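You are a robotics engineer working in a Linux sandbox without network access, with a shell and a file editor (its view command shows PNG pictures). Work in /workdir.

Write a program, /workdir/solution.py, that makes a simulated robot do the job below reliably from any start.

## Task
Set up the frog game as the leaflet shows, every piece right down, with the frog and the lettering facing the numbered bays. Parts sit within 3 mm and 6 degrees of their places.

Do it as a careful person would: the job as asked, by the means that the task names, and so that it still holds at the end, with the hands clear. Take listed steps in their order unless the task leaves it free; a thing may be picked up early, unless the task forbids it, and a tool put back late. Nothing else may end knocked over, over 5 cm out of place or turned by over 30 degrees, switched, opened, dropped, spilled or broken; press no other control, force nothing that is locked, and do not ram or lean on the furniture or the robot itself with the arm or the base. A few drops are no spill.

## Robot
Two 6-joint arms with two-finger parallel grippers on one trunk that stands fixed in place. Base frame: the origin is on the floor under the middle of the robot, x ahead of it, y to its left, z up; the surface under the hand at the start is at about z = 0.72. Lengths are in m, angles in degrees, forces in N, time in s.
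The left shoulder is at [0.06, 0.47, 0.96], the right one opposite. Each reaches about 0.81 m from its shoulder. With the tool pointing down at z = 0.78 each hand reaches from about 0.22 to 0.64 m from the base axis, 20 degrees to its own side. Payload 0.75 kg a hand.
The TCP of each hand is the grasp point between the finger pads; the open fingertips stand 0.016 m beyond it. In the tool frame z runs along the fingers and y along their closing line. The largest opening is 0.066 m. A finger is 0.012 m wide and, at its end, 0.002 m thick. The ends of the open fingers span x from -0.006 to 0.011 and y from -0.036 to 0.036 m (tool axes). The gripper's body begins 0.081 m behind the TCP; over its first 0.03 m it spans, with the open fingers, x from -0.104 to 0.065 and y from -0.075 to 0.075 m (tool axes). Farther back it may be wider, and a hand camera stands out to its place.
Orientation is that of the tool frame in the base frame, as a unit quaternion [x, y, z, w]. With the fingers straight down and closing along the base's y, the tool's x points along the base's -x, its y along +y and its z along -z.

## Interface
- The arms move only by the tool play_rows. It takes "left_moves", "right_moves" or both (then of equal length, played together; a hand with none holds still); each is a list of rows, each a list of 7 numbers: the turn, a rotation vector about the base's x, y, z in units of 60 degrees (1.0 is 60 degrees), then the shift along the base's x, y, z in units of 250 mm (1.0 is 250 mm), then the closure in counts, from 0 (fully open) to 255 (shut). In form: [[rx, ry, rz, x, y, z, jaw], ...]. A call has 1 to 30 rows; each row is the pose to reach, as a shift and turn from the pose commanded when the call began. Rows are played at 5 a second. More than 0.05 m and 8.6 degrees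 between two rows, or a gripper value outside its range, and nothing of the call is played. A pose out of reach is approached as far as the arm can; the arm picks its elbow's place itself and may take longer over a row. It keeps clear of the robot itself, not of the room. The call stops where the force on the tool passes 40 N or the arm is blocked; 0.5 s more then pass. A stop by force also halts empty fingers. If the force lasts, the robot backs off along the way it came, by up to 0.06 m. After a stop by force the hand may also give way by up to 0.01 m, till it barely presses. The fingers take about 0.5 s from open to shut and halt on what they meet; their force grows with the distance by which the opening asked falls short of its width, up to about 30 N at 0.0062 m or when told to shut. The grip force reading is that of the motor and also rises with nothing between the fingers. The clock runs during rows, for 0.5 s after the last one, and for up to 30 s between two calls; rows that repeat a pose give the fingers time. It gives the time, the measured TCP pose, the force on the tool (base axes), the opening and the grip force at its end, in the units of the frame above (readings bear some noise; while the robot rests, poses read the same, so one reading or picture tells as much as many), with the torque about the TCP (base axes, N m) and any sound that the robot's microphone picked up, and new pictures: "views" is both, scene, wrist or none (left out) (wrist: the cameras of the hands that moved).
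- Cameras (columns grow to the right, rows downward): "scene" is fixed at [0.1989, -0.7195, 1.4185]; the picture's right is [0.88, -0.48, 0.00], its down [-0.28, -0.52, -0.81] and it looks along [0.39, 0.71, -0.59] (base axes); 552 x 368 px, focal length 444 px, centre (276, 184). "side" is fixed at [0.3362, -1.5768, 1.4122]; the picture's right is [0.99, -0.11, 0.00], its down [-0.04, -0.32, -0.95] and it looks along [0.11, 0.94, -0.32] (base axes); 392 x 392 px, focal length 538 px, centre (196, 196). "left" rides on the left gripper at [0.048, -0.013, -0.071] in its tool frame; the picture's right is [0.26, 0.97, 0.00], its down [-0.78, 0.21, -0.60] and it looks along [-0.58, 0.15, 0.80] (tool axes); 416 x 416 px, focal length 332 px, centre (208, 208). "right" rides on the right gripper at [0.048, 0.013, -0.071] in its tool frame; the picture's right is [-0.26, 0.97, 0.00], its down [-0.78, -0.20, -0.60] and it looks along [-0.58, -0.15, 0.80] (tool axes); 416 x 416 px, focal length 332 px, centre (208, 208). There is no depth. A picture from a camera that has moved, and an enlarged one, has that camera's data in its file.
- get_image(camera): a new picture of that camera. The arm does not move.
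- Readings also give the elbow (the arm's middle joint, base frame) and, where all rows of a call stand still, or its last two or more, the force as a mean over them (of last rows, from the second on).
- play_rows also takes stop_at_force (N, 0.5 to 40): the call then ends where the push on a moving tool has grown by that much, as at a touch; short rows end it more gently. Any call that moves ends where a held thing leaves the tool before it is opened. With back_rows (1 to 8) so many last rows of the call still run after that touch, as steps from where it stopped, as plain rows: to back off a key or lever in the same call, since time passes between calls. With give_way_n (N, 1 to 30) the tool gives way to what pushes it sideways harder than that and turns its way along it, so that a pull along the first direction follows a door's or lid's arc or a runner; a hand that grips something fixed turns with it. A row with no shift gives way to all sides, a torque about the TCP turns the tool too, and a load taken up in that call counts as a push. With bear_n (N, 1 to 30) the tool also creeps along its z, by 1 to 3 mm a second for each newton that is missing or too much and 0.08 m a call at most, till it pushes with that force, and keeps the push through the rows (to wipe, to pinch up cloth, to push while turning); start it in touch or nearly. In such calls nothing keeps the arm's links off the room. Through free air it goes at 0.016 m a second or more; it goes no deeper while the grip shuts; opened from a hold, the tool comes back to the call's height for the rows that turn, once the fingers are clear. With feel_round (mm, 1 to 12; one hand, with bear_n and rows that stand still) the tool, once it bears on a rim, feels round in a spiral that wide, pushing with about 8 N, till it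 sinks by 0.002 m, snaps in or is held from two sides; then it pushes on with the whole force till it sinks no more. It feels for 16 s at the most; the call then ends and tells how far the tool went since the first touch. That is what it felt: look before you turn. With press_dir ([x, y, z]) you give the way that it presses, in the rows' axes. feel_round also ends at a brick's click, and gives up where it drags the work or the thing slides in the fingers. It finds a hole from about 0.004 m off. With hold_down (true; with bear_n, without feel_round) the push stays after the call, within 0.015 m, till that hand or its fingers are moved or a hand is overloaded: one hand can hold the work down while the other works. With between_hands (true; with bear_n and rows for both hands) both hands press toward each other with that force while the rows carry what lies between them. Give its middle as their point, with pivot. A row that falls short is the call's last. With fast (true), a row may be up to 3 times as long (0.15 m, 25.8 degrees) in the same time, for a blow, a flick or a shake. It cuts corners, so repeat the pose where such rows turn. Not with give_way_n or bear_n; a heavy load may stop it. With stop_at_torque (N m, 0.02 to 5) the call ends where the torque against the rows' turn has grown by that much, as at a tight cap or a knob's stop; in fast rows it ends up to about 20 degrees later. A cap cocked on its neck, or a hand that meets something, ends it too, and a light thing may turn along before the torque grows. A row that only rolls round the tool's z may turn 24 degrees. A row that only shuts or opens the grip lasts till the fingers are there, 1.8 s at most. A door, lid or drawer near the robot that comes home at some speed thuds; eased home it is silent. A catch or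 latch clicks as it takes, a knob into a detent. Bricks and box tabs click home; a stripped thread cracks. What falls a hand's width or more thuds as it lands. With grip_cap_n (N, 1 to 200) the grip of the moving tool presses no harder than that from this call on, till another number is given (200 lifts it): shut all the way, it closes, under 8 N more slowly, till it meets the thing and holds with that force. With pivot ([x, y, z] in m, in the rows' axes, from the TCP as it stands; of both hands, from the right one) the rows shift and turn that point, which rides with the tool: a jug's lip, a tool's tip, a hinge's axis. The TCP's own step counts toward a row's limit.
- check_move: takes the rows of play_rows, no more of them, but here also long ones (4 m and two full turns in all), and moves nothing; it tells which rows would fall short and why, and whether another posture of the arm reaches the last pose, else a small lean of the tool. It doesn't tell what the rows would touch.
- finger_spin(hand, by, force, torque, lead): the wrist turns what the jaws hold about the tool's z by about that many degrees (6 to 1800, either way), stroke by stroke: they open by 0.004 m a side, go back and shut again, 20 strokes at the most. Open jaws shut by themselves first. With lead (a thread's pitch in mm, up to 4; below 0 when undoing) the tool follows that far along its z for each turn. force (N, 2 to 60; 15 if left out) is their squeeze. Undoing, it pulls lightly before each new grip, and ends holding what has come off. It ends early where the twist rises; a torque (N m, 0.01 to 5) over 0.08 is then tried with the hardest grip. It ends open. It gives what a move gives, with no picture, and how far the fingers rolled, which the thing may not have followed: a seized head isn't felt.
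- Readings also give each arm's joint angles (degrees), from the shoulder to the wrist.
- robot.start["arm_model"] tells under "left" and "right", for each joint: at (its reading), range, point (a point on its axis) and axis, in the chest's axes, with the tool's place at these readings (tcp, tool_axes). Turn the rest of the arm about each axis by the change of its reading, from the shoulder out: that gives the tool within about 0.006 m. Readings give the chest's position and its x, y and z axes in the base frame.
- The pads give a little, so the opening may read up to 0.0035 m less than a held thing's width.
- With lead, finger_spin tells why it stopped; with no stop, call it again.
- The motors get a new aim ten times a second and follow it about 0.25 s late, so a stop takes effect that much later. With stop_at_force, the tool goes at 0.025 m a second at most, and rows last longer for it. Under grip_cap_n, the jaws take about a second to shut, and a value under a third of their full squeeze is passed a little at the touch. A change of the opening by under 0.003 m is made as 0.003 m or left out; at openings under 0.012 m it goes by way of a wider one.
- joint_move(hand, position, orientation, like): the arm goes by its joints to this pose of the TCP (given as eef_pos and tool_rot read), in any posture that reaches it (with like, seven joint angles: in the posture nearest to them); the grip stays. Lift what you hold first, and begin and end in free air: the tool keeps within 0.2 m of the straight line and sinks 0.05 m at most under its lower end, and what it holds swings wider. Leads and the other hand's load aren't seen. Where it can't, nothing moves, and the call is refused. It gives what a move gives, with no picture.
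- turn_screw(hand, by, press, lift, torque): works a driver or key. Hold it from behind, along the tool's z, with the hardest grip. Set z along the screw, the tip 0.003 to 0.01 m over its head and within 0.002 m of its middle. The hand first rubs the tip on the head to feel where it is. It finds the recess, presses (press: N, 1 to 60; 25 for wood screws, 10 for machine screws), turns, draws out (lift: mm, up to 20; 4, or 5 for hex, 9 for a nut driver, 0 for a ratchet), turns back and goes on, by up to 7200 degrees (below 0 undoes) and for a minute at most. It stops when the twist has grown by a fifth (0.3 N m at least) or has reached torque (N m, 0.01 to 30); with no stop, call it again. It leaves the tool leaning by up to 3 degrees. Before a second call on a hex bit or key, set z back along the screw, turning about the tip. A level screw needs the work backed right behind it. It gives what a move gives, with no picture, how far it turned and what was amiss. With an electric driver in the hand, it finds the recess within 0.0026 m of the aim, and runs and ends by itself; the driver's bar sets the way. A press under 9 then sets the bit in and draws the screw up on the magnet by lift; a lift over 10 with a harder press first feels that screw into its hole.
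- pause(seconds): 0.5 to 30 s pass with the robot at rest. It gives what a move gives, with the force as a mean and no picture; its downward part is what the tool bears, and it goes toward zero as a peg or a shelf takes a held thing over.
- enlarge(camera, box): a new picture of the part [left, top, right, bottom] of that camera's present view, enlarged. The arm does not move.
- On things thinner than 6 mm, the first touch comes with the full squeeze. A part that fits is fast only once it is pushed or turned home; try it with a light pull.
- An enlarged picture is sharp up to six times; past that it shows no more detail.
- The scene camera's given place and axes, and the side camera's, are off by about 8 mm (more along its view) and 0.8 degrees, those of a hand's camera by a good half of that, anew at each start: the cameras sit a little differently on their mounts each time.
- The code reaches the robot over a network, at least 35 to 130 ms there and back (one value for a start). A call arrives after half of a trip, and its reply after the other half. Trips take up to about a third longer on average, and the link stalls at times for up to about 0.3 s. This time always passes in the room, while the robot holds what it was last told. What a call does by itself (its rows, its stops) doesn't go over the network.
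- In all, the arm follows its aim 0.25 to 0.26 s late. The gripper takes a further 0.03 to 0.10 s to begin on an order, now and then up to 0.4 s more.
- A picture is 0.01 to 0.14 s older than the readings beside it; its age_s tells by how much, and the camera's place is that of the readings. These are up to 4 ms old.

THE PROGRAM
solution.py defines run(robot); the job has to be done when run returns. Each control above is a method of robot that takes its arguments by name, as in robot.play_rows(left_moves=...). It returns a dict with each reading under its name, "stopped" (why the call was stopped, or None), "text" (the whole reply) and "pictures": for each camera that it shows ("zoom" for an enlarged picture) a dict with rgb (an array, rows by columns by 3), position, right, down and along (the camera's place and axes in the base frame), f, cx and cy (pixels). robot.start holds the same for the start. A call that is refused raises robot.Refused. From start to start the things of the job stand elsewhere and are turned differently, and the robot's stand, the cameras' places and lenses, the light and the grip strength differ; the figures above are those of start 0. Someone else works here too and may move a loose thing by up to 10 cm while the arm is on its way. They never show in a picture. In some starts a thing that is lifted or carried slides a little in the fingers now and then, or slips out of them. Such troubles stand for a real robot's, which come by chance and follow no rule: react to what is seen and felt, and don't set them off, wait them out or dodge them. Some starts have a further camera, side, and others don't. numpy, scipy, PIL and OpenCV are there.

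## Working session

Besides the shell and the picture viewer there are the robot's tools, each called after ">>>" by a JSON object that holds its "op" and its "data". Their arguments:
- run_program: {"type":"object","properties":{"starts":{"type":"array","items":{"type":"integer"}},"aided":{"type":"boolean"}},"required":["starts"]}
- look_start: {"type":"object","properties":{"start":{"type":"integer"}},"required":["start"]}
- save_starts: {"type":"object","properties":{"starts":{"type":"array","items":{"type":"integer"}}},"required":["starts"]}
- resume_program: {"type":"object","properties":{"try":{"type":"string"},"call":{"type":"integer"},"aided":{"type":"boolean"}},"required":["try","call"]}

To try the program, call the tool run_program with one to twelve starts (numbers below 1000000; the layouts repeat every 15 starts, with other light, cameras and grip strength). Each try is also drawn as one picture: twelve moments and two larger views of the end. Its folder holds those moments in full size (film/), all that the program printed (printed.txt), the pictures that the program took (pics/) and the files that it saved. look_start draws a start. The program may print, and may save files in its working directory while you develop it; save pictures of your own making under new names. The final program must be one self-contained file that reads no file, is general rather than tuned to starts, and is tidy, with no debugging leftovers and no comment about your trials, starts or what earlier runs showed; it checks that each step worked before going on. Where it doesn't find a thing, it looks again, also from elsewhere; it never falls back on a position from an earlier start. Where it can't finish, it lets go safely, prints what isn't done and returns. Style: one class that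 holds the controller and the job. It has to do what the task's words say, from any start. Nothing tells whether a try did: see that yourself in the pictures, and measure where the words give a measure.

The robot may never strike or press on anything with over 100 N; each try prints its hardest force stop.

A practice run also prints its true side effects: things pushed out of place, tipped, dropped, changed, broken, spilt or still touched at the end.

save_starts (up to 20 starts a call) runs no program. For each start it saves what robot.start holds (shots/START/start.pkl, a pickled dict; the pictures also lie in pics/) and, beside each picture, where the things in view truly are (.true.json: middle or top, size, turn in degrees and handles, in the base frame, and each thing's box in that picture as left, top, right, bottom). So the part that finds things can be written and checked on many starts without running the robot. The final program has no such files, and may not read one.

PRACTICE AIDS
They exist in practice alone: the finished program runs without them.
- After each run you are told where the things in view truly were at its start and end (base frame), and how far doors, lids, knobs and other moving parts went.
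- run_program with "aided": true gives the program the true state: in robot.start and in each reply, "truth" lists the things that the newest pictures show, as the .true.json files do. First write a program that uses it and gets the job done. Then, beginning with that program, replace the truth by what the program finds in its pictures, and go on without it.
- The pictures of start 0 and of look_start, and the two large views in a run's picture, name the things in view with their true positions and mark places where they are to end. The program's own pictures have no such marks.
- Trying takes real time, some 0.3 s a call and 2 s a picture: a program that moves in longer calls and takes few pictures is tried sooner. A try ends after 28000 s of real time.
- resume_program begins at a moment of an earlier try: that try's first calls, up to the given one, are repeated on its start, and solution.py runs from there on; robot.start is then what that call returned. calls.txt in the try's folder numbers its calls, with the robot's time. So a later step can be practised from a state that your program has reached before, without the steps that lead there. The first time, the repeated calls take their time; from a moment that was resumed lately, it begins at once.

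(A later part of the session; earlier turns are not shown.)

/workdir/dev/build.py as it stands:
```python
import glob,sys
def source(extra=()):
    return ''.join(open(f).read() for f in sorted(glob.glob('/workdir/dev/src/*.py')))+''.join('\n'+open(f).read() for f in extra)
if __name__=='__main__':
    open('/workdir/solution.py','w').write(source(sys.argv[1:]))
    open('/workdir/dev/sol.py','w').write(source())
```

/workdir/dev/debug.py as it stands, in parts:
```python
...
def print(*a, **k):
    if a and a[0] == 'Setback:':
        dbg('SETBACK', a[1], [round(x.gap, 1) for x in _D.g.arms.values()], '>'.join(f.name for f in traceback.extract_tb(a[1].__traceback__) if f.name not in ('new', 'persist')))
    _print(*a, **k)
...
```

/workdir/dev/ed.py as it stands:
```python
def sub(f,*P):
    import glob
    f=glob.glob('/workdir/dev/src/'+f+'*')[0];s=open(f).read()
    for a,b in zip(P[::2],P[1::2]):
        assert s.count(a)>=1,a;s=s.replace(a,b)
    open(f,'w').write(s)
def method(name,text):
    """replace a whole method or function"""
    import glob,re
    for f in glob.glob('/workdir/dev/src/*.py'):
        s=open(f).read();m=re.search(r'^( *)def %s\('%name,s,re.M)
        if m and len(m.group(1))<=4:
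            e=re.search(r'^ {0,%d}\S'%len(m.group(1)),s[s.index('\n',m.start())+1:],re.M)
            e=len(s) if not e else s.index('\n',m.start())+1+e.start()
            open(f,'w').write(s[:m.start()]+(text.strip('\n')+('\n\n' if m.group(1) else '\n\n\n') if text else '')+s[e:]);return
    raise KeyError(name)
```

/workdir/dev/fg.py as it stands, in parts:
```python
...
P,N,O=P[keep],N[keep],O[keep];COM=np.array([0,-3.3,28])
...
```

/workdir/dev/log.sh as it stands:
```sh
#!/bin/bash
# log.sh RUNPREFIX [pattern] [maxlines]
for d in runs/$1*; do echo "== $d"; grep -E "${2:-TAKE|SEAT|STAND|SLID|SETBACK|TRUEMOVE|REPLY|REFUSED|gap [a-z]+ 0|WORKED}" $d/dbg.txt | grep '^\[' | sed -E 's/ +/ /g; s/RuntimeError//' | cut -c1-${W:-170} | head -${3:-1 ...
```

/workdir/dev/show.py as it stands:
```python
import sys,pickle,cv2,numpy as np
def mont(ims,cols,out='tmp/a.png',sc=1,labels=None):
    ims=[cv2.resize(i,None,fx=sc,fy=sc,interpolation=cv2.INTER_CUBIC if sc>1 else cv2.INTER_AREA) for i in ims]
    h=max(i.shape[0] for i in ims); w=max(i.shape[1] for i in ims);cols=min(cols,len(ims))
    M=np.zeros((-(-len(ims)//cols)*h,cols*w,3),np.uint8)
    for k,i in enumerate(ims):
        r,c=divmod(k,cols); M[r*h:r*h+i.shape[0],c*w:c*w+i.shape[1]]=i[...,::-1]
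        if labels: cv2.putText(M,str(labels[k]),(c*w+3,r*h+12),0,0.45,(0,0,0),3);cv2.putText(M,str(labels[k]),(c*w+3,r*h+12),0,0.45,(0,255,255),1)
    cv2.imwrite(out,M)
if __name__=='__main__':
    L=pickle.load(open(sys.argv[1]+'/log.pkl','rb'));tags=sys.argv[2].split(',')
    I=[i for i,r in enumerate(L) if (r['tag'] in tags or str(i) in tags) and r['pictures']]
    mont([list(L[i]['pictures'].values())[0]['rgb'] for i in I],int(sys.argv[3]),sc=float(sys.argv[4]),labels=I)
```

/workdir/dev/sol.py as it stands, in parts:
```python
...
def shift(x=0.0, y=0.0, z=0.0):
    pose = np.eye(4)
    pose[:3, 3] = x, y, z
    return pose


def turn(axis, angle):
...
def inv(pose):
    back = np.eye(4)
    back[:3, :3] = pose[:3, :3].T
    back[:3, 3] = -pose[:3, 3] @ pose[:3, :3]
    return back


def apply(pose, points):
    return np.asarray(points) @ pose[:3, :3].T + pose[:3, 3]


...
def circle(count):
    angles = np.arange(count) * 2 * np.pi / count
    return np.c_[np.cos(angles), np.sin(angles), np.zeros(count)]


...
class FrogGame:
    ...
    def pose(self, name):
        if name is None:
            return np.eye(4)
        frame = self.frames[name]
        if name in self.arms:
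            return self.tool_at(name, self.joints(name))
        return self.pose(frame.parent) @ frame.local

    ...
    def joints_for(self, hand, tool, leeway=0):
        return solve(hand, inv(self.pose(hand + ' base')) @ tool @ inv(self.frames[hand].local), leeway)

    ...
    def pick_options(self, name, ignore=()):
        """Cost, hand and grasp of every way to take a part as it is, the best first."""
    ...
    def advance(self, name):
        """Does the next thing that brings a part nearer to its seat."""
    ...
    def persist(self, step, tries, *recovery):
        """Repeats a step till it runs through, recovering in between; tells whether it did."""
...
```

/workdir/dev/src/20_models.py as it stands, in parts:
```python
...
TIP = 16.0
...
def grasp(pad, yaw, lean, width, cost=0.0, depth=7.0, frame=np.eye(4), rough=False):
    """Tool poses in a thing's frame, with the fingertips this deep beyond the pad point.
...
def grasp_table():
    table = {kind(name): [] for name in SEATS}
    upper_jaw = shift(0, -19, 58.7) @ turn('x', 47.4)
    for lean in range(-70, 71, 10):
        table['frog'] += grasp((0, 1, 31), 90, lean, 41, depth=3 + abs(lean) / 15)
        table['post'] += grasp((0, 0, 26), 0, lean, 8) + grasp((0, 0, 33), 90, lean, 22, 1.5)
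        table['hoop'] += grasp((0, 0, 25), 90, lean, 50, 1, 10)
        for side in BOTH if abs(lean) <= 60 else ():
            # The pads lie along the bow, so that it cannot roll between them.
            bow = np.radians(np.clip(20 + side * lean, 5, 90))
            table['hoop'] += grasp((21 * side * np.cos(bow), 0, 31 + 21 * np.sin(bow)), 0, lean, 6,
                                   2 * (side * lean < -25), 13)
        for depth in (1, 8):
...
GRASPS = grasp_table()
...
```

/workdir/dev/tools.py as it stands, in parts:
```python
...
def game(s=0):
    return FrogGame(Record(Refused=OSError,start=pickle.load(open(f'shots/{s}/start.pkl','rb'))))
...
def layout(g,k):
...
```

```bash
cd /workdir && awk '/^\[15[3-6] /' runs/031_start174/dbg.txt | cut -c1-140 | head -7; sed -n 154,156p runs/031_start174/calls.txt; W=190 dev/log.sh 031_start174 'TAKE|STAND|SEAT|SETBACK|gap [a-z]+ 0|TRUEMOVE frog|REPLY' 40 | awk 'NR>20' | head -9; cat > tmp/t.py <<'E'
import sys;sys.path.insert(0,'dev')
from fg import *
def width(T):
    Q=apply(inv(T),P);edge=np.minimum(TIP-Q[:,2],6+.31*(TIP-Q[:,2])-abs(Q[:,0]));I=np.flatnonzero(edge>0)
    v=Q[I,1]-.05*(TIP-Q[I,2]);k=I[v.argmax()];return 2*v.max(),names[O[k]],np.degrees(np.arccos(abs(N[k,0])))
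for lean in range(-70,71,10):
    def ev(y,z,d):
        T=grasp((0,y,z),90,lean,41,depth=d)[0].tool
        for r in range(0,9):
            W=[width(T@shift(r*c[0],0,r*c[1])) for c in circle(8)]
            if any(w>43.5 or a>14 or n not in('belly','ujaw','ljaw') for w,n,a in W):break
        return r,width(T)
    T=grasp((0,1,31),90,lean,41)[0].tool;r,w=ev(1,31,3+abs(lean)/15)
    b=max(((ev(y,z,0)[0],y,z) for y in range(-12,14,2) for z in range(22,38,2)))
    print(lean,T[1,2].round(1),r,round(w[0],1),w[1],'best tip',b,ev(b[1],b[2],0)[1][1])
E
OMP_NUM_THREADS=1 python3 tmp/t.py
```

```text
[153 367s] obs #46 right frog True 0.83/87.0 [-0.1 -0.3 -1.   0.1 -0.9  0.1] err [-0.9  0.7  0.3] yaw 1.6 tilt 0 0.0s
[153 367s] TAKE right frog w 41 cost 0.64 z [ 0.1   0.33 -0.94] (586.5,-415.0,735.2 y163.6)
[154 369s] gap right 57.0 56.7
[156 372s] TRUEMOVE frog [ 589. -410.  765.] [ 685. -459.  746.] 21.0 136
[156 372s] obs #47 right frog False 0.00/68.0 0.00/68.0 [0. 0. 0. 0. 0. 0.] err [-96.9  49.7  19.3] yaw -37.4 tilt 136 0.1s
[156 372s] SETBACK the frog is not where it was [66.0, 56.7] set_up>advance>fetch>take>close_in>confirm
154 368.9 s play_rows
155 371.8 s play_rows
156 371.8 s enlarge
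[184 436s] STAND right frog (423.6,-506.1,748.3 y-88.8)
[196 468s] TRUEMOVE frog [ 412. -479. 792.] [ 414. -479. 745.] -80.0 96
[196 468s] TAKE right frog w 16.3 cost 5.0 z [-0.12 -0.72 -0.68] (424.7,-505.6,750.1 y-78.5)
[204 489s] gap right 0 14.0
[206 497s] REPLY play_rows stopped in row 12 (right hand): the held thing left the tool; the commanded pose is now the measured one {'stopped in row 12 (right hand)': 'the held thing left th
[206 497s] SETBACK the right arm was stopped [66.0, 0.0] set_up>advance>fetch>take>glide>follow
[207 498s] REPLY play_rows None {'heard': 'thud, thud, thud'} [-0.7, 0.3, -1.1] [2.5, 2.0, -6.3]
[212 508s] TRUEMOVE frog [ 414. -479. 745.] [841. -46. 25.] -70.0 129
[262 599s] SETBACK cannot find: frog [66.0, 66.0] take_stock>seek
-70 -0.9 0 51.2 thigh best tip (3, -8, 36) belly
-60 -0.9 0 49.9 thigh best tip (5, -8, 36) belly
-50 -0.8 0 50.0 thigh best tip (5, -6, 36) belly
-40 -0.6 0 50.9 thigh best tip (4, -4, 36) belly
-30 -0.5 0 50.1 thigh best tip (5, -6, 34) belly
-20 -0.3 0 49.4 thigh best tip (4, -4, 34) belly
-10 -0.2 0 47.3 thigh best tip (4, -4, 32) belly
0 0.0 0 44.6 thigh best tip (4, 0, 32) belly
10 0.2 0 45.5 thigh best tip (5, -2, 32) belly
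20 0.3 0 46.2 thigh best tip (7, -12, 28) ljaw
30 0.5 0 47.9 thigh best tip (8, -12, 30) ljaw
40 0.6 0 48.8 thigh best tip (8, -10, 30) ljaw
50 0.8 0 50.9 thigh best tip (8, -8, 32) ljaw
60 0.9 0 51.8 thigh best tip (8, -8, 34) ljaw
70 0.9 0 52.4 thigh best tip (8, -6, 36) ljaw
```

```bash
cd /workdir && cat > tmp/e.py <<'E'
import sys;sys.path.insert(0,'dev')
from ed import *
sub('20',"grasp((0, 1, 31), 90, lean, 41, depth=3 + abs(lean) / 15)","grasp((0, min(0.13 * lean, 0), 28.5 + max(-0.1 * lean, 0.03 * lean)), 90, lean, 41, depth=0)")
E
python3 tmp/e.py
cat > tmp/t.py <<'E'
import sys;sys.path.insert(0,'dev')
from fg import *
for al in (30,36,42,48,54):
    F=turn('x',al);Q=apply(inv(F),P);a=Q[:,1].argmax() ;m=(O>=1)&(O<=3)|np.isin(O,(7,8,11,12));a=np.flatnonzero(m)[Q[m,1].argmax()];b=np.flatnonzero(m)[Q[m,1].argmin()]
    print(al,names[O[a]],Q[a],names[O[b]],Q[b],'belly',Q[O==0][Q[O==0,1].argmax()])
E
python3 tmp/t.py
```

```text
30 eye [-11.72  27.97  61.43] ljaw [ -0.4  -19.45  57.04] belly [-0.03 39.89 11.73]
36 eye [-11.72  34.24  58.17] ljaw [ -0.4  -13.38  58.76] belly [ 0.38 41.16 12.98]
42 eye [12.82 40.14 55.87] ljaw [-0.4  -7.16 59.84] belly [ 0.07 42.49 13.41]
48 eye [-11.67  45.8   51.76] ljaw [-0.14 -0.93 59.58] belly [-0.34 43.9  14.28]
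54 eye [12.01 50.98 47.09] ljaw [ 0.38  5.28 57.9 ] belly [ 0.82 45.4  15.68]
```

```bash
cd /workdir && cat > dev/x5.py <<'E'
RESUME=('031_start174',196,'views')
def experiment(g):
    GRASPS['frog']=[x for x in GRASPS['frog'] if x.width!=16.3]+[x for lean in(-60,-50,50,60) for x in grasp((0,0,0),0,lean,47.6,3-(lean/25)**2,19,shift(0,-26,53.4)@turn('x',38),True)]
    def frog():
        for _ in range(8):
            if 'frog' not in g.done: g.advance('frog')
    g.persist(frog,3,g.take_stock)
E
python3 dev/build.py dev/debug.py dev/x5.py
```

```text
(no output)
```

>>> {"op": "resume_program", "data": {"try": "031_start174", "call": 196, "aided": true}}

```text
start 174: the program ran to its end; ended at 598 s after 63 calls; force stops 0; side effects: frog frog is still touched; picture: runs/032_start174/film.png
truly, at the start (base frame, m): frog game case middle [0.556, 0.105, 0.751], turned 97.0 degrees; back board middle [0.647, 0.426, 0.795], turned -75.0 degrees; side board middle [0.594, 0.412, 0.778], turned -75.0 degrees; side board middle [0.541, 0.398, 0.778], turned -75.0 degrees; brass hoop middle [0.45, -0.118, 0.763], turned -97.0 degrees; mill post middle [0.532, -0.103, 0.758], turned -97.0 degrees; brass hoop middle [0.439, -0.207, 0.763], turned -97.0 degrees; mill post middle [0.526, -0.153, 0.758], turned -97.0 degrees; mill wheel middle [0.707, -0.224, 0.735], turned -169.0 degrees; iron frog middle [0.582, -0.34, 0.765], turned -101.0 degrees; fittings block middle [0.489, -0.168, 0.731], turned -97.0 degrees
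truly, at the end (base frame, m): frog game case middle [0.337, 0.07, 0.751], turned 99.0 degrees; back board middle [0.647, 0.426, 0.795], turned -75.0 degrees; side board middle [0.594, 0.412, 0.778], turned -75.0 degrees; side board middle [0.541, 0.398, 0.778], turned -75.0 degrees; brass hoop middle [0.45, -0.118, 0.763], turned -97.0 degrees; mill post middle [0.532, -0.103, 0.758], turned -97.0 degrees; brass hoop middle [0.439, -0.207, 0.763], turned -97.0 degrees; mill post middle [0.526, -0.153, 0.758], turned -97.0 degrees; mill wheel middle [0.707, -0.224, 0.735], turned -169.0 degrees; iron frog middle [0.408, -0.481, 0.745], turned -69.0 degrees; board rack middle [0.594, 0.412, 0.731], turned -75.0 degrees; fittings block middle [0.489, -0.168, 0.731], turned -97.0 degrees; leaflet middle [0.879, 0.046, 0.853], turned -90.0 degrees
Setback: the fingers did not close on the frog as they should
Setback: the fingers did not close on the frog as they should
Setback: the fingers did not close on the frog as they should
calls 259 pics 19 cpu 10
```

```bash
cd /workdir && W=150 dev/log.sh 032 'TAKE|STAND|SEAT|SETBACK|REPLY|gap [a-z]+ 0|TRUEMOVE|DISCOVER|obs.*left frog' 14
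```

```text
== runs/032_start174
[198 470s] TAKE right frog w 47.6 cost 3.0 z [-0.01 -0.73 -0.68] (424.5,-505.4,750.0 y-75.4)
[205 489s] gap right 0 37.7
[205 489s] SETBACK the fingers did not close on the frog as they should [66.0, 37.7] frog>advance>fetch>take>close_in
[224 522s] TAKE right frog w 47.6 cost 3.0 z [-0.01 -0.72 -0.69] (424.4,-505.6,749.2 y-73.3)
[231 540s] gap right 0 37.4
[231 540s] SETBACK the fingers did not close on the frog as they should [66.0, 37.4] frog>advance>fetch>take>close_in
[250 573s] TAKE right frog w 47.6 cost 3.0 z [ 0.03 -0.59 -0.8 ] (424.2,-505.7,748.9 y-71.8)
[259 598s] gap right 0 36.9
[259 598s] SETBACK the fingers did not close on the frog as they should [66.0, 36.9] frog>advance>fetch>take>close_in
```

```bash
cd /workdir; sed -i 's/lean,47.6/lean,39/' dev/x5.py; python3 dev/build.py dev/debug.py dev/x5.py; cat > tmp/t.py <<'E'
import sys;sys.path.insert(0,'dev')
from tools import *
for d in (0,4,8,12,18):
  GRASPS['frog'][:]=[x for lean in range(-70,71,10) for x in grasp((0,0,0),0,lean,39,-(lean/25)**2,d,shift(0,-26,53.4)@turn('x',38),True)]
  print(d,end=': ')
  for k in (0,3,10,11):
    g=game();layout(g,k)
    for c,h,gr in g.pick_options('frog')[:1]:
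        print(k,round(c,1),g.joints_for(h,g.pose('frog')@gr.tool)[1:3].round(),end='; ')
  print()
E
python3 tmp/t.py
```

```text
0: 0 3.3 [67. 59.]; 3 0.8 [60. 58.]; 10 0.0 [51. 77.]; 11 1.9 [61. 59.]; 
4: 3 1.0 [61. 56.]; 10 0.0 [51. 76.]; 11 2.1 [62. 58.]; 
8: 3 1.3 [62. 55.]; 10 0.0 [52. 76.]; 11 2.5 [63. 56.]; 
12: 3 1.7 [63. 53.]; 10 0.0 [53. 75.]; 11 2.9 [64. 55.]; 
18: 3 2.4 [64. 51.]; 10 0.0 [54. 73.]; 11 3.6 [66. 52.]; 
```

>>> {"op": "resume_program", "data": {"try": "031_start174", "call": 196, "aided": true}}

```text
start 174: the program ran to its end; ended at 632 s after 61 calls; force stops 0; side effects: none; picture: runs/033_start174/film.png
truly, at the start (base frame, m): frog game case middle [0.556, 0.105, 0.751], turned 97.0 degrees; back board middle [0.647, 0.426, 0.795], turned -75.0 degrees; side board middle [0.594, 0.412, 0.778], turned -75.0 degrees; side board middle [0.541, 0.398, 0.778], turned -75.0 degrees; brass hoop middle [0.45, -0.118, 0.763], turned -97.0 degrees; mill post middle [0.532, -0.103, 0.758], turned -97.0 degrees; brass hoop middle [0.439, -0.207, 0.763], turned -97.0 degrees; mill post middle [0.526, -0.153, 0.758], turned -97.0 degrees; mill wheel middle [0.707, -0.224, 0.735], turned -169.0 degrees; iron frog middle [0.582, -0.34, 0.765], turned -101.0 degrees; fittings block middle [0.489, -0.168, 0.731], turned -97.0 degrees
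truly, at the end (base frame, m): frog game case middle [0.337, 0.071, 0.751], turned 99.0 degrees; back board middle [0.647, 0.426, 0.795], turned -75.0 degrees; side board middle [0.594, 0.412, 0.778], turned -75.0 degrees; side board middle [0.541, 0.398, 0.778], turned -75.0 degrees; brass hoop middle [0.45, -0.118, 0.763], turned -97.0 degrees; mill post middle [0.532, -0.103, 0.758], turned -97.0 degrees; brass hoop middle [0.439, -0.207, 0.763], turned -97.0 degrees; mill post middle [0.526, -0.153, 0.758], turned -97.0 degrees; mill wheel middle [0.707, -0.224, 0.735], turned -169.0 degrees; iron frog middle [0.303, 0.065, 0.812], turned 99.0 degrees; fittings block middle [0.489, -0.168, 0.731], turned -97.0 degrees; board rack middle [0.594, 0.412, 0.731], turned -75.0 degrees
Setback: the frog has turned in the fingers
calls 257 pics 17 cpu 8
```

```bash
cd /workdir && W=150 dev/log.sh 033 'TAKE|STAND|SEAT|SETBACK|REPLY|gap [a-z]+ 0|TRUEMOVE|DISCOVER|obs.*left frog' 12
```

```text
== runs/033_start174
[198 470s] TAKE right frog w 39 cost 3.0 z [-0.02 -0.73 -0.68] (424.5,-505.6,749.5 y-76.8)
[205 489s] gap right 0 37.7
[209 504s] obs #4 left frog False 0.03/68.0 0.09/77.0 [ -8.6 -22.3 -28.1 33.5 -15.8 3.4] err [ -5.8 -12.9 29.7] yaw 0.5 tilt 47 0.1s
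[209 504s] obs #4 left frog True 0.19/79.0 0.16/69.0 0.15/71.2 0.18/68.2 0.16/72.0 0.09/82.4 0.13/88.0 0.10/76.0 0.05/66.0 0.19/77.0 0.21/77.0 0.26/82
[209 504s] SETBACK the frog has turned in the fingers [66.0, 36.7] frog>advance>fetch>take>check_hold
[212 511s] STAND right frog (431.4,-430.8,735.0 y150.2)
[215 522s] obs #6 left frog True 0.86/60.0 [-0.5 -0.1 1.1 1.9 0.3 2.9] err [-1.5 1.2 0.5] yaw 0.3 tilt 1 0.0s
[223 541s] TRUEMOVE frog [ 434. -427. 814.] [ 437. -425. 765.] 150.0 0
[223 541s] TAKE right frog w 41 cost 1.44 z [ 0.25 0.43 -0.87] (432.5,-429.7,735.0 y150.1)
[231 560s] gap right 0 40.3
[233 567s] SEAT right frog case (294.8,64.6,782.0 y99.1)
[238 590s] obs #10 left frog True 0.86/93.0 [ 0.3 0.7 -0.7 0.2 -0.2 0.9] err [-2.3 0.7 0.5] yaw 0.8 tilt 1 0.0s
```

```bash
cd /workdir && ls dev dev/src keep runs 2>/dev/null | head -100 && wc -l dev/src/*.py && cat dev/x5.py
```

```text
dev:
build.py
cal.py
cover.py
debug.py
e2.py
e3.py
e4.py
e5.py
ed.py
fg.py
fit.py
fitfrog.py
kdrop.py
kin.py
ksim.py
layouts.py
log.sh
p1.py
p2.py
p3.py
p4.py
p5.py
p6.py
p7.py
p8.py
replay.py
show.py
slides.py
sol.py
src
t1.py
tools.py
view.py
x1.py
x2.py
x3.py
x4.py
x5.py

dev/src:
10_geom.py
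20_models.py
25_paint.py
30_filter.py
40_track.py
45_look.py
50_plan.py
60_move.py
70_handle.py
80_job.py

keep:
sol_031.py
src_031

runs:
002_start0
004_start0
005_start1
005_start11
005_start4
006_start1
006_start4
007_start4
008_start1
008_start7
009_start0
009_start7
010_start5
011_start5
012_start5
013_start16
013_start20
013_start35
014_start20
015_start20
016_start20
017_start20
018_start20
019_start101
019_start102
019_start103
019_start104
019_start106
019_start107
019_start108
019_start110
019_start111
019_start112
020_start101
020_start102
020_start111
020_start20
021_start122
021_start125
021_start127
021_start132
021_start133
021_start134
   235 dev/src/10_geom.py
   307 dev/src/20_models.py
    83 dev/src/25_paint.py
   164 dev/src/30_filter.py
   108 dev/src/40_track.py
   227 dev/src/45_look.py
   220 dev/src/50_plan.py
   190 dev/src/60_move.py
   243 dev/src/70_handle.py
   209 dev/src/80_job.py
  1986 total
RESUME=('031_start174',196,'views')
def experiment(g):
    GRASPS['frog']=[x for x in GRASPS['frog'] if x.width!=16.3]+[x for lean in(-60,-50,50,60) for x in grasp((0,0,0),0,lean,39,3-(lean/25)**2,19,shift(0,-26,53.4)@turn('x',38),True)]
    def frog():
        for _ in range(8):
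            if 'frog' not in g.done: g.advance('frog')
    g.persist(frog,3,g.take_stock)
```

```bash
cd /workdir && cat dev/src/20_models.py
```

```text
# ------------------------------------------------------------------------- the game
# A part's origin is the middle of the face it rests on when seated; a base's origin is
# the middle of its top. The case's bays, the frog and the lettering face their own -y.

TABLE = 720.0
PEG = 15.0
CHAMFER = 1.2
BOTH = (-1, 1)


def peg(x, width, thickness, paint):
    return box((x - width / 2, x + width / 2), (-thickness / 2, thickness / 2), (-PEG, 0), paint)


def frog_shape():
    solids = [egg((0, 4, 29), (20.9, 32.8, 19.6), -38, 'frog'),
              egg((0, -19, 58.7), (21.9, 23, 8.1), -42.6, 'frog'),
              egg((0, -24, 39.7), (22, 22, 6.1), -4, 'frog'),
              egg((0, -18.7, 48.7), (18, 15, 10.7), -22, 'red'),
              convex(np.vstack([circle(32) * [28, 34.1, 0] + [0, 0, z] for z in (0, 4.6)]), 'frog'),
              peg(0, 32, 24, 'vague')]
    for side in BOTH:
        solids += [egg((19.5 * side, 12.8, 15.9), (8.3, 19.1, 12.6), -20, 'frog'),
                   egg((12 * side, -11.8, 63.8), (6.3, 6.3, 6.3), 0, 'frog'),
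                   egg((14.8 * side, -13.9, 66.9), (3.6, 3.6, 3.6), 0, 'vague'),
                   egg((16 * side, -19, 15), (4.5, 4.5, 15), -15, 'vague')]
    return shape(solids, step=6)


def post_shape():
    horn = np.array([(3.6, 30.5), (11, 30.5), (11, 45), (7, 45), (3.6, 40)])
    return shape([box((-11, 11), (-4, 4), (0, 30.5), 'black'), peg(0, 14, 8, 'black')]
                 + [plate(horn * [side, 1], 8, 'black') for side in BOTH], step=4)


def wheel_shape():
    along_x = turn('y', 90)
    return shape([box((-23, 23), (-20, 20), (-1.1, 1.1), 'red', turn('x', 45 * side))
                  for side in BOTH]
                 + [rod([(5, -26), (6.3, -24), (6.3, 24), (5, 26)], 'red', along_x),
                    rod([(3, -41), (3, 41)], 'vague', along_x)], step=4)


def hoop_shape():
    solids = [rod([(3, -4.6), (3, 4.6)], 'brass', shift(z=31) @ turn('y', -angle) @ shift(21.6))
              for angle in np.arange(11.25, 180, 22.5)]
    for side in BOTH:
        solids += [rod([(3, -PEG), (3, 31)], 'brass', shift(22 * side)),
                   rod([(6, 0), (6, 2.5), (3.5, 4)], 'brass', shift(22 * side))]
    return shape(solids, step=4)


def side_shape():
    corners = [(-83.75, 0), (83.75, 0), (83.75, 85), (38.75, 85), (-83.75, 40)]
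    return shape([plate(corners, 9, 'red')] + [peg(45 * side, 24, 9, 'vague') for side in BOTH])


def back_shape():
    heights = (120, 119.4, 118, 115.3, 111, 104.5, 90.5)
    top = [(129.4 * side * i / 6, z) for i, z in enumerate(heights) for side in BOTH]
    return shape([plate([(-129.4, 0), (129.4, 0)] + top, 9, 'green'),
                  box((-110, 110), (-4.7, -4), (57.7, 62.3), 'yellow')]
                 + [peg(70 * side, 28, 9, 'vague') for side in BOTH])


def case_shape():
    pairs = [(70, 103, 14.4, 4.9), (125, 58.7, 4.9, 12.4), (125, -31.3, 4.9, 12.4),
             (72, 45, 17), (80, -25, 17), (102, -62, 3.4), (58, -62, 3.4), (31, -70, 4.4, 7.4)]
    holes = [(0, -70, 18), (0, 40, 16.4, 12.4)]
    holes += [(hole[0] * side, *hole[1:]) for hole in pairs for side in BOTH]
    return shape([box((-140, 140), (-120, 120), (-18, 0), 'wood'),
                  box((-140, 140), (-120, 120), (-62, -18), 'green')], holes, 15)


SHAPES = {'case': case_shape(), 'frog': frog_shape(), 'post': post_shape(),
          'wheel': wheel_shape(), 'hoop': hoop_shape(), 'back': back_shape(),
          'side': side_shape(),
          'block': shape([box((-95, 95), (-70, 70), (-23, 0), 'wood')], step=15),
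          'rack': shape([box((-100, 100), (-75, 75), (-23, 0), 'wood')], step=15)}


def stances(name):
    """The poses in which a thing can rest on the plane z = 0, the steadiest first."""
    flat = [(0, -1, 0), (0, 1, 0)]
    flanks = [(x * side, y, z) for x, y, z in ((0.99, -0.06, 0.09), (0.94, 0.17, 0.28), (0.41, 0.68, 0.61))
              for side in BOTH]
    frog = [(0, 0, -1), (0, 0.62, 0.79), *flanks, (0, 0.56, -0.83), (0, -0.56, -0.83)]
    downs = {'frog': frog, 'post': [*flat, (1, 0, 0)], 'back': flat, 'side': flat,
             'hoop': [(0, side, 0.06) for side in BOTH]}.get(name, [(0, 0, -1)])
    corners = np.vstack([solid.hull.points for solid in SHAPES[name].solids])
    poses = []
    for down in downs:
        pose = exp(np.r_[Rotation.align_vectors([[0, 0, -1]], [down])[0].as_rotvec(), 0, 0, 0])
        poses.append(shift(*-apply(pose, SHAPES[name].centre)[:2], -apply(pose, corners)[:, 2].min()) @ pose)
    return poses


STANCES = {name: stances(name) for name in SHAPES}

# Weights in newtons.
WEIGHT = {'frog': 4.5, 'back': 1.5, 'side': 0.6, 'case': 13.0, 'rack': 3.0, 'block': 3.0}
TABLE_FRICTION = 0.6

# The parts' places in the case, in the leaflet's order.
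SEATS = {'frog': shift(0, 40),
         'post 1': upright(-31, -70, 0, 90), 'post 2': upright(31, -70, 0, 90),
         'wheel': shift(0, -70, 33.5),
         'hoop 1': shift(-80, -62), 'hoop 2': shift(80, -62),
         'back board': shift(0, 103),
         'side board 1': upright(-125, 13.7, 0, 90), 'side board 2': upright(125, 13.7, 0, 90)}

# The sockets in which the parts come.
PACKED = {'post 1': ('block', upright(-70, 35, 0, 90)), 'post 2': ('block', upright(-20, 35, 0, 90)),
          'hoop 1': ('block', shift(-45, -45)), 'hoop 2': ('block', shift(45, -45)),
          'back board': ('rack', shift(0, 55)),
          'side board 1': ('rack', shift(0, -55)), 'side board 2': ('rack', shift())}


SOCKETS = [(name, 'case', seat) for name, seat in SEATS.items()] + [(name, *PACKED[name]) for name in PACKED]

# The play of a part in its socket.
SEATED = {'frog': spread((0.2, 0.2, 1), 0.3), 'post': spread((1.2, 0.4, 1.5), 0.3),
          'wheel': spread((20, 0.3, 0.6), 0.5), 'hoop': spread((0.8, 0.2, 0.5), 0.3),
          'back': spread((0.8, 0.1, 0.2), 0.3), 'side': spread((0.8, 0.1, 0.3), 0.3)}

# Parts of the table to look at in turn.
SURVEY = [(450, -20), (520, -280), (520, 330), (680, -250), (330, -150), (450, 40), (660, 50),
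          (500, -450), (330, 300), (700, 330)]


BASES = ('case', 'block', 'rack')


def kind(name):
    return name.split()[0]


# ------------------------------------------------------------------------ the robot

SHOULDER = {'left': np.array([60.0, 470, 960]), 'right': np.array([60.0, -470, 960])}
MIRROR = {'left': np.array([-1, 1, 1, -1, 1, -1]), 'right': np.ones(6)}
OTHER = {'left': 'right', 'right': 'left'}
UPPER_ARM, FOREARM, HAND, ELBOW_SET = 305.9, 300.0, 200.0, 11.24
LOWEST = np.array([-25, -75, 38, -160, 15, -166])
HIGHEST = np.array([125, 67, 160, 160, 117, 166])
LEEWAY = 8.0
REST = np.array([5.0, -45, 125, 0, 90, 0])
# A step of the joints that raises the tool.
HOIST = np.array([0.0, -9, 0, 0, 7, 0])
# The share of a row that one degree of each joint takes at the most.
PACE = np.array([0.33, 0.33, 0.22, 0.14, 0.14, 0.14])
# Degrees that a joint gives to one newton, for each millimetre that a degree of it moves the tool.
SOFTNESS = np.array([0.03, 0.014, 0.018, 0.05, 0.08, 0.05])
OPEN = 66.0
TIP = 16.0
BERTH = {'left': 25, 'right': 25, 'stand': 12}
SPARE = 16.0
STANDOFF = 60.0
LIFT = 45.0
PUSH_GAP = 16.0
AWKWARD = 7.5
LADEN_BEND = 60.0

FINGER = shape([convex([(x * half, y, z) for half, ys, z in
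                        ((6, (0, 2.5), TIP), (28, (5, 27), -54), (28, (5, 27), -81))
                        for x in BOTH for y in ys], 'black')], step=6)
PALM = shape([box((-25, 25), (-75, 75), (-112, -81), 'black'),
              box((-60, 35), (-36, 36), (-215, -112), 'black'),
              box((-104, -55), (-25, 25), (-155, -102), 'black'),
              box((42, 66), (-26, 26), (-112, -69), 'black')], step=14)
LIMB = shape([box((-32, 32), (-38, 38), (0, FOREARM), 'black')], step=35)
STAND = shape([box((-240, 160), (-640, 640), (TABLE, 842), 'black')], step=200)
ROOM = [('table', shift(500, 0, TABLE - 53), (900, 900, 50)),
        ('leaflet', shift(900, 20, 860), (170, 150, 140)),
        ('wall', shift(500, 760, 1000), (900, 100, 900)),
        ('wall', shift(500, -800, 1000), (900, 100, 900))]


def links(hand, joints):
    """The frames of the six joints, and last that of the tool, seen from the shoulder."""
    a = joints * MIRROR[hand]
    elbow = turn('y', ELBOW_SET) @ shift(z=UPPER_ARM) @ turn('y', a[2] - ELBOW_SET)
    frames = [turn('z', a[0])]
    for step in (turn('y', a[1]), elbow, shift(z=FOREARM) @ turn('z', a[3]),
                 turn('y', a[4]), turn('z', a[5]), shift(z=HAND)):
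        frames.append(frames[-1] @ step)
    return frames


def joint_twists(hand, joints, base):
    """The twist that one degree of each joint makes, with the shoulder at this pose."""
    twists = [adjoint(base @ frame)[:, axis] for frame, axis in zip(links(hand, joints), (2, 1, 1, 2, 1, 2))]
    return np.transpose(twists) * np.radians(MIRROR[hand])


def give(hand, joints, force):
    """How far the joints' commands have to lead for the tool to exert this force."""
    tool = links(hand, joints)[-1][:3, 3]
    return force @ joint_twists(hand, joints, shift(*-tool))[3:] * SOFTNESS


def read_joints(hand, reply):
    """The joint readings, refined by the tool's position, which is rounded more finely."""
    joints = np.delete(reply[hand + '_joint angles'], 2)
    tool = links(hand, joints)[-1][:3, 3]
    rest = np.array(reply[hand + '_eef_pos']) * 1000 - SHOULDER[hand] - tool
    return joints + np.linalg.pinv(joint_twists(hand, joints, shift(*-tool))[3:]) @ rest


def strides(hand, path):
    """The share of a full row that each step of a joint path takes."""
    tools = [links(hand, joints)[-1] for joints in path]
    twists = np.array([log(inv(a) @ b) for a, b in zip(tools, tools[1:])])
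    return np.max([np.degrees(norm(twists[:, :3], axis=1)) / 8.6, norm(twists[:, 3:], axis=1) / 50,
                   np.abs(np.diff(path, axis=0)).max(1) / 9], axis=0)


def solve(hand, tool, leeway):
    """The joints for a tool pose seen from the shoulder, or None beyond easy reach."""
    wrist = tool[:3, 3] - HAND * tool[:3, 2]
    far = norm(wrist)
    if not 100 < far < UPPER_ARM + FOREARM:
        return None
    swing = np.degrees(np.arctan2(wrist[1], wrist[0]))
    inner = np.arccos((UPPER_ARM ** 2 + far ** 2 - FOREARM ** 2) / (2 * UPPER_ARM * far))
    lean = np.degrees(np.arccos(wrist[2] / far) - inner)
    bend = np.degrees(np.arccos((far ** 2 - UPPER_ARM ** 2 - FOREARM ** 2)
                                / (2 * UPPER_ARM * FOREARM)))
    rest = (turn('z', swing) @ turn('y', lean + bend)).T @ tool
    twists = np.degrees([np.arctan2(rest[1, 2], rest[0, 2]), np.arccos(np.clip(rest[2, 2], -1, 1)),
                         np.arctan2(rest[2, 1], -rest[2, 0])])
    joints = np.array([swing, lean - ELBOW_SET, bend + ELBOW_SET, *twists]) * MIRROR[hand]
    return joints if np.maximum(LOWEST - joints, joints - HIGHEST).max() < leeway else None


def grasp(pad, yaw, lean, width, cost=0.0, depth=7.0, frame=np.eye(4), rough=False):
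    """Tool poses in a thing's frame, with the fingertips this deep beyond the pad point.

    A rough grasp only serves to shift a thing about on the table."""
    tool = frame @ upright(*pad, yaw) @ turn('y', 180 - lean) @ shift(z=depth - TIP)
    return [Record(tool=tool @ turn('z', roll), width=width, cost=cost + (lean / 25) ** 2, rough=rough,
                   opening=min(OPEN, width + SPARE) if width else 0) for roll in (0, 180)]


def grasp_table():
    table = {kind(name): [] for name in SEATS}
    upper_jaw = shift(0, -19, 58.7) @ turn('x', 47.4)
    for lean in range(-70, 71, 10):
        table['frog'] += grasp((0, min(0.13 * lean, 0), 28.5 + max(-0.1 * lean, 0.03 * lean)), 90, lean, 41, depth=0)
        table['post'] += grasp((0, 0, 26), 0, lean, 8) + grasp((0, 0, 33), 90, lean, 22, 1.5)
        table['hoop'] += grasp((0, 0, 25), 90, lean, 50, 1, 10)
        for side in BOTH if abs(lean) <= 60 else ():
            # The pads lie along the bow, so that it cannot roll between them.
            bow = np.radians(np.clip(20 + side * lean, 5, 90))
            table['hoop'] += grasp((21 * side * np.cos(bow), 0, 31 + 21 * np.sin(bow)), 0, lean, 6,
                                   2 * (side * lean < -25), 13)
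        for depth in (1, 8):
            table['frog'] += grasp((0, 0, 13), 0, lean, 16.3, 9 - depth / 2 - (lean / 25) ** 2, depth, upper_jaw, True)
        for yaw, width in ((0, 24), (90, 32)):
            table['frog'] += grasp((0, 0, 9), yaw, lean, width, 2, 4, turn('x', 180), True)
        for side in BOTH if abs(lean) <= 50 else ():
            # A part that lies flat is taken with the fingertips just over the table.
            depth = (3.2 - 6 * abs(np.sin(np.radians(lean)))) / np.cos(np.radians(lean))
            table['post'] += grasp((0, 0, 0), 90, lean, 22, 3, depth, shift(z=30) @ turn('x', 90 * side))
            table['hoop'] += grasp((0, 0, -0.7), 90, lean, 50, 3, depth, shift(z=23) @ turn('x', 90 * side))
        for roll in range(0, 360, 90):
            table['wheel'] += grasp((0, 0, 13), 0, lean, 30, 0, 11, turn('x', roll))
            if abs(lean) < 40:
                table['wheel'] += grasp((0, 0, 16), 0, lean, 2.3, 4, 6, turn('x', roll + 45))
        for x, z in ((0, 108), (-50 * np.sign(lean), 104)):
            table['back'] += grasp((x, 0, z), 0, lean, 9, abs(x) / 15, 14)
        for x, z in ((5, 60), (50, 70) if lean < 0 else (-40, 44)):
            table['side'] += grasp((x, 0, z), 0, lean, 9, abs(x) / 20, 14)
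    return {name: [grip for grip in grips if box_distance(
        apply(grip.tool, PALM.skin) - SHAPES[name].centre, SHAPES[name].half).min() > 3]
        for name, grips in table.items()}


def handle_table():
    """For each thing, places at which it slides a base along: pinched, or pushed when shut."""
    leans = range(-30, 31, 15)
    webs = [(0, -102, 0, 35)] + [web for side in BOTH for web in (
        (117 * side, -25, 90, 46), (113 * side, 45, 90, 54), (76 * side, 10, 6.5 * side, 39))]
    sites = {'case': [((x, y, -3), yaw, leans, width, 0, 10) for x, y, yaw, width in webs],
             'side': [((x, 0, 25), 0, range(-45, 46, 15), 9, 0, 7) for x in (-55, 0, 55)],
             'post': [((0, 0, 16), yaw, range(-60, 61, 15), width, 1, 7) for yaw, width in ((0, 8), (90, 22))],
             'rack': [], 'block': []}
    for name, yaw, along in product(('case', 'rack', 'block'), (0, 90, 180, 270), (-0.8, -0.4, 0, 0.4, 0.8)):
        half = SHAPES[name].half
        pad = apply(turn('z', yaw), [-1, along, 0]) * half - [0, 0, 0.8 * half[2]]
        sites[name].append((pad, yaw, (25, 35, 45, 55), 0, 2, -PUSH_GAP))
    for (x, y, *size), yaw in product(SHAPES['case'].holes, range(0, 360, 30)):
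        if size == [17]:
            sites['case'].append((apply(upright(x, y, -18, yaw), [8, 0, 0]), yaw, (10, 20, 30), 0, 12, -PUSH_GAP))
    return {name: [Record(pad=np.array(pad), grips=[grip for lean in leans for grip in grasp(pad, yaw, lean, *rest)],
                          inward=None if rest[0] else turn('z', yaw)[:3, 0])
                   for pad, yaw, leans, *rest in places] for name, places in sites.items()}


GRASPS = grasp_table()
HANDLES = handle_table()
# Turns of a part that make no difference in its seat.
TWINS = {name: [turn('z', yaw) @ turn('x', roll)
                for yaw in ((0, 180) if name in ('post', 'hoop', 'wheel') else (0,))
                for roll in (range(0, 360, 15) if name == 'wheel' else (0,))] for name in GRASPS}
```

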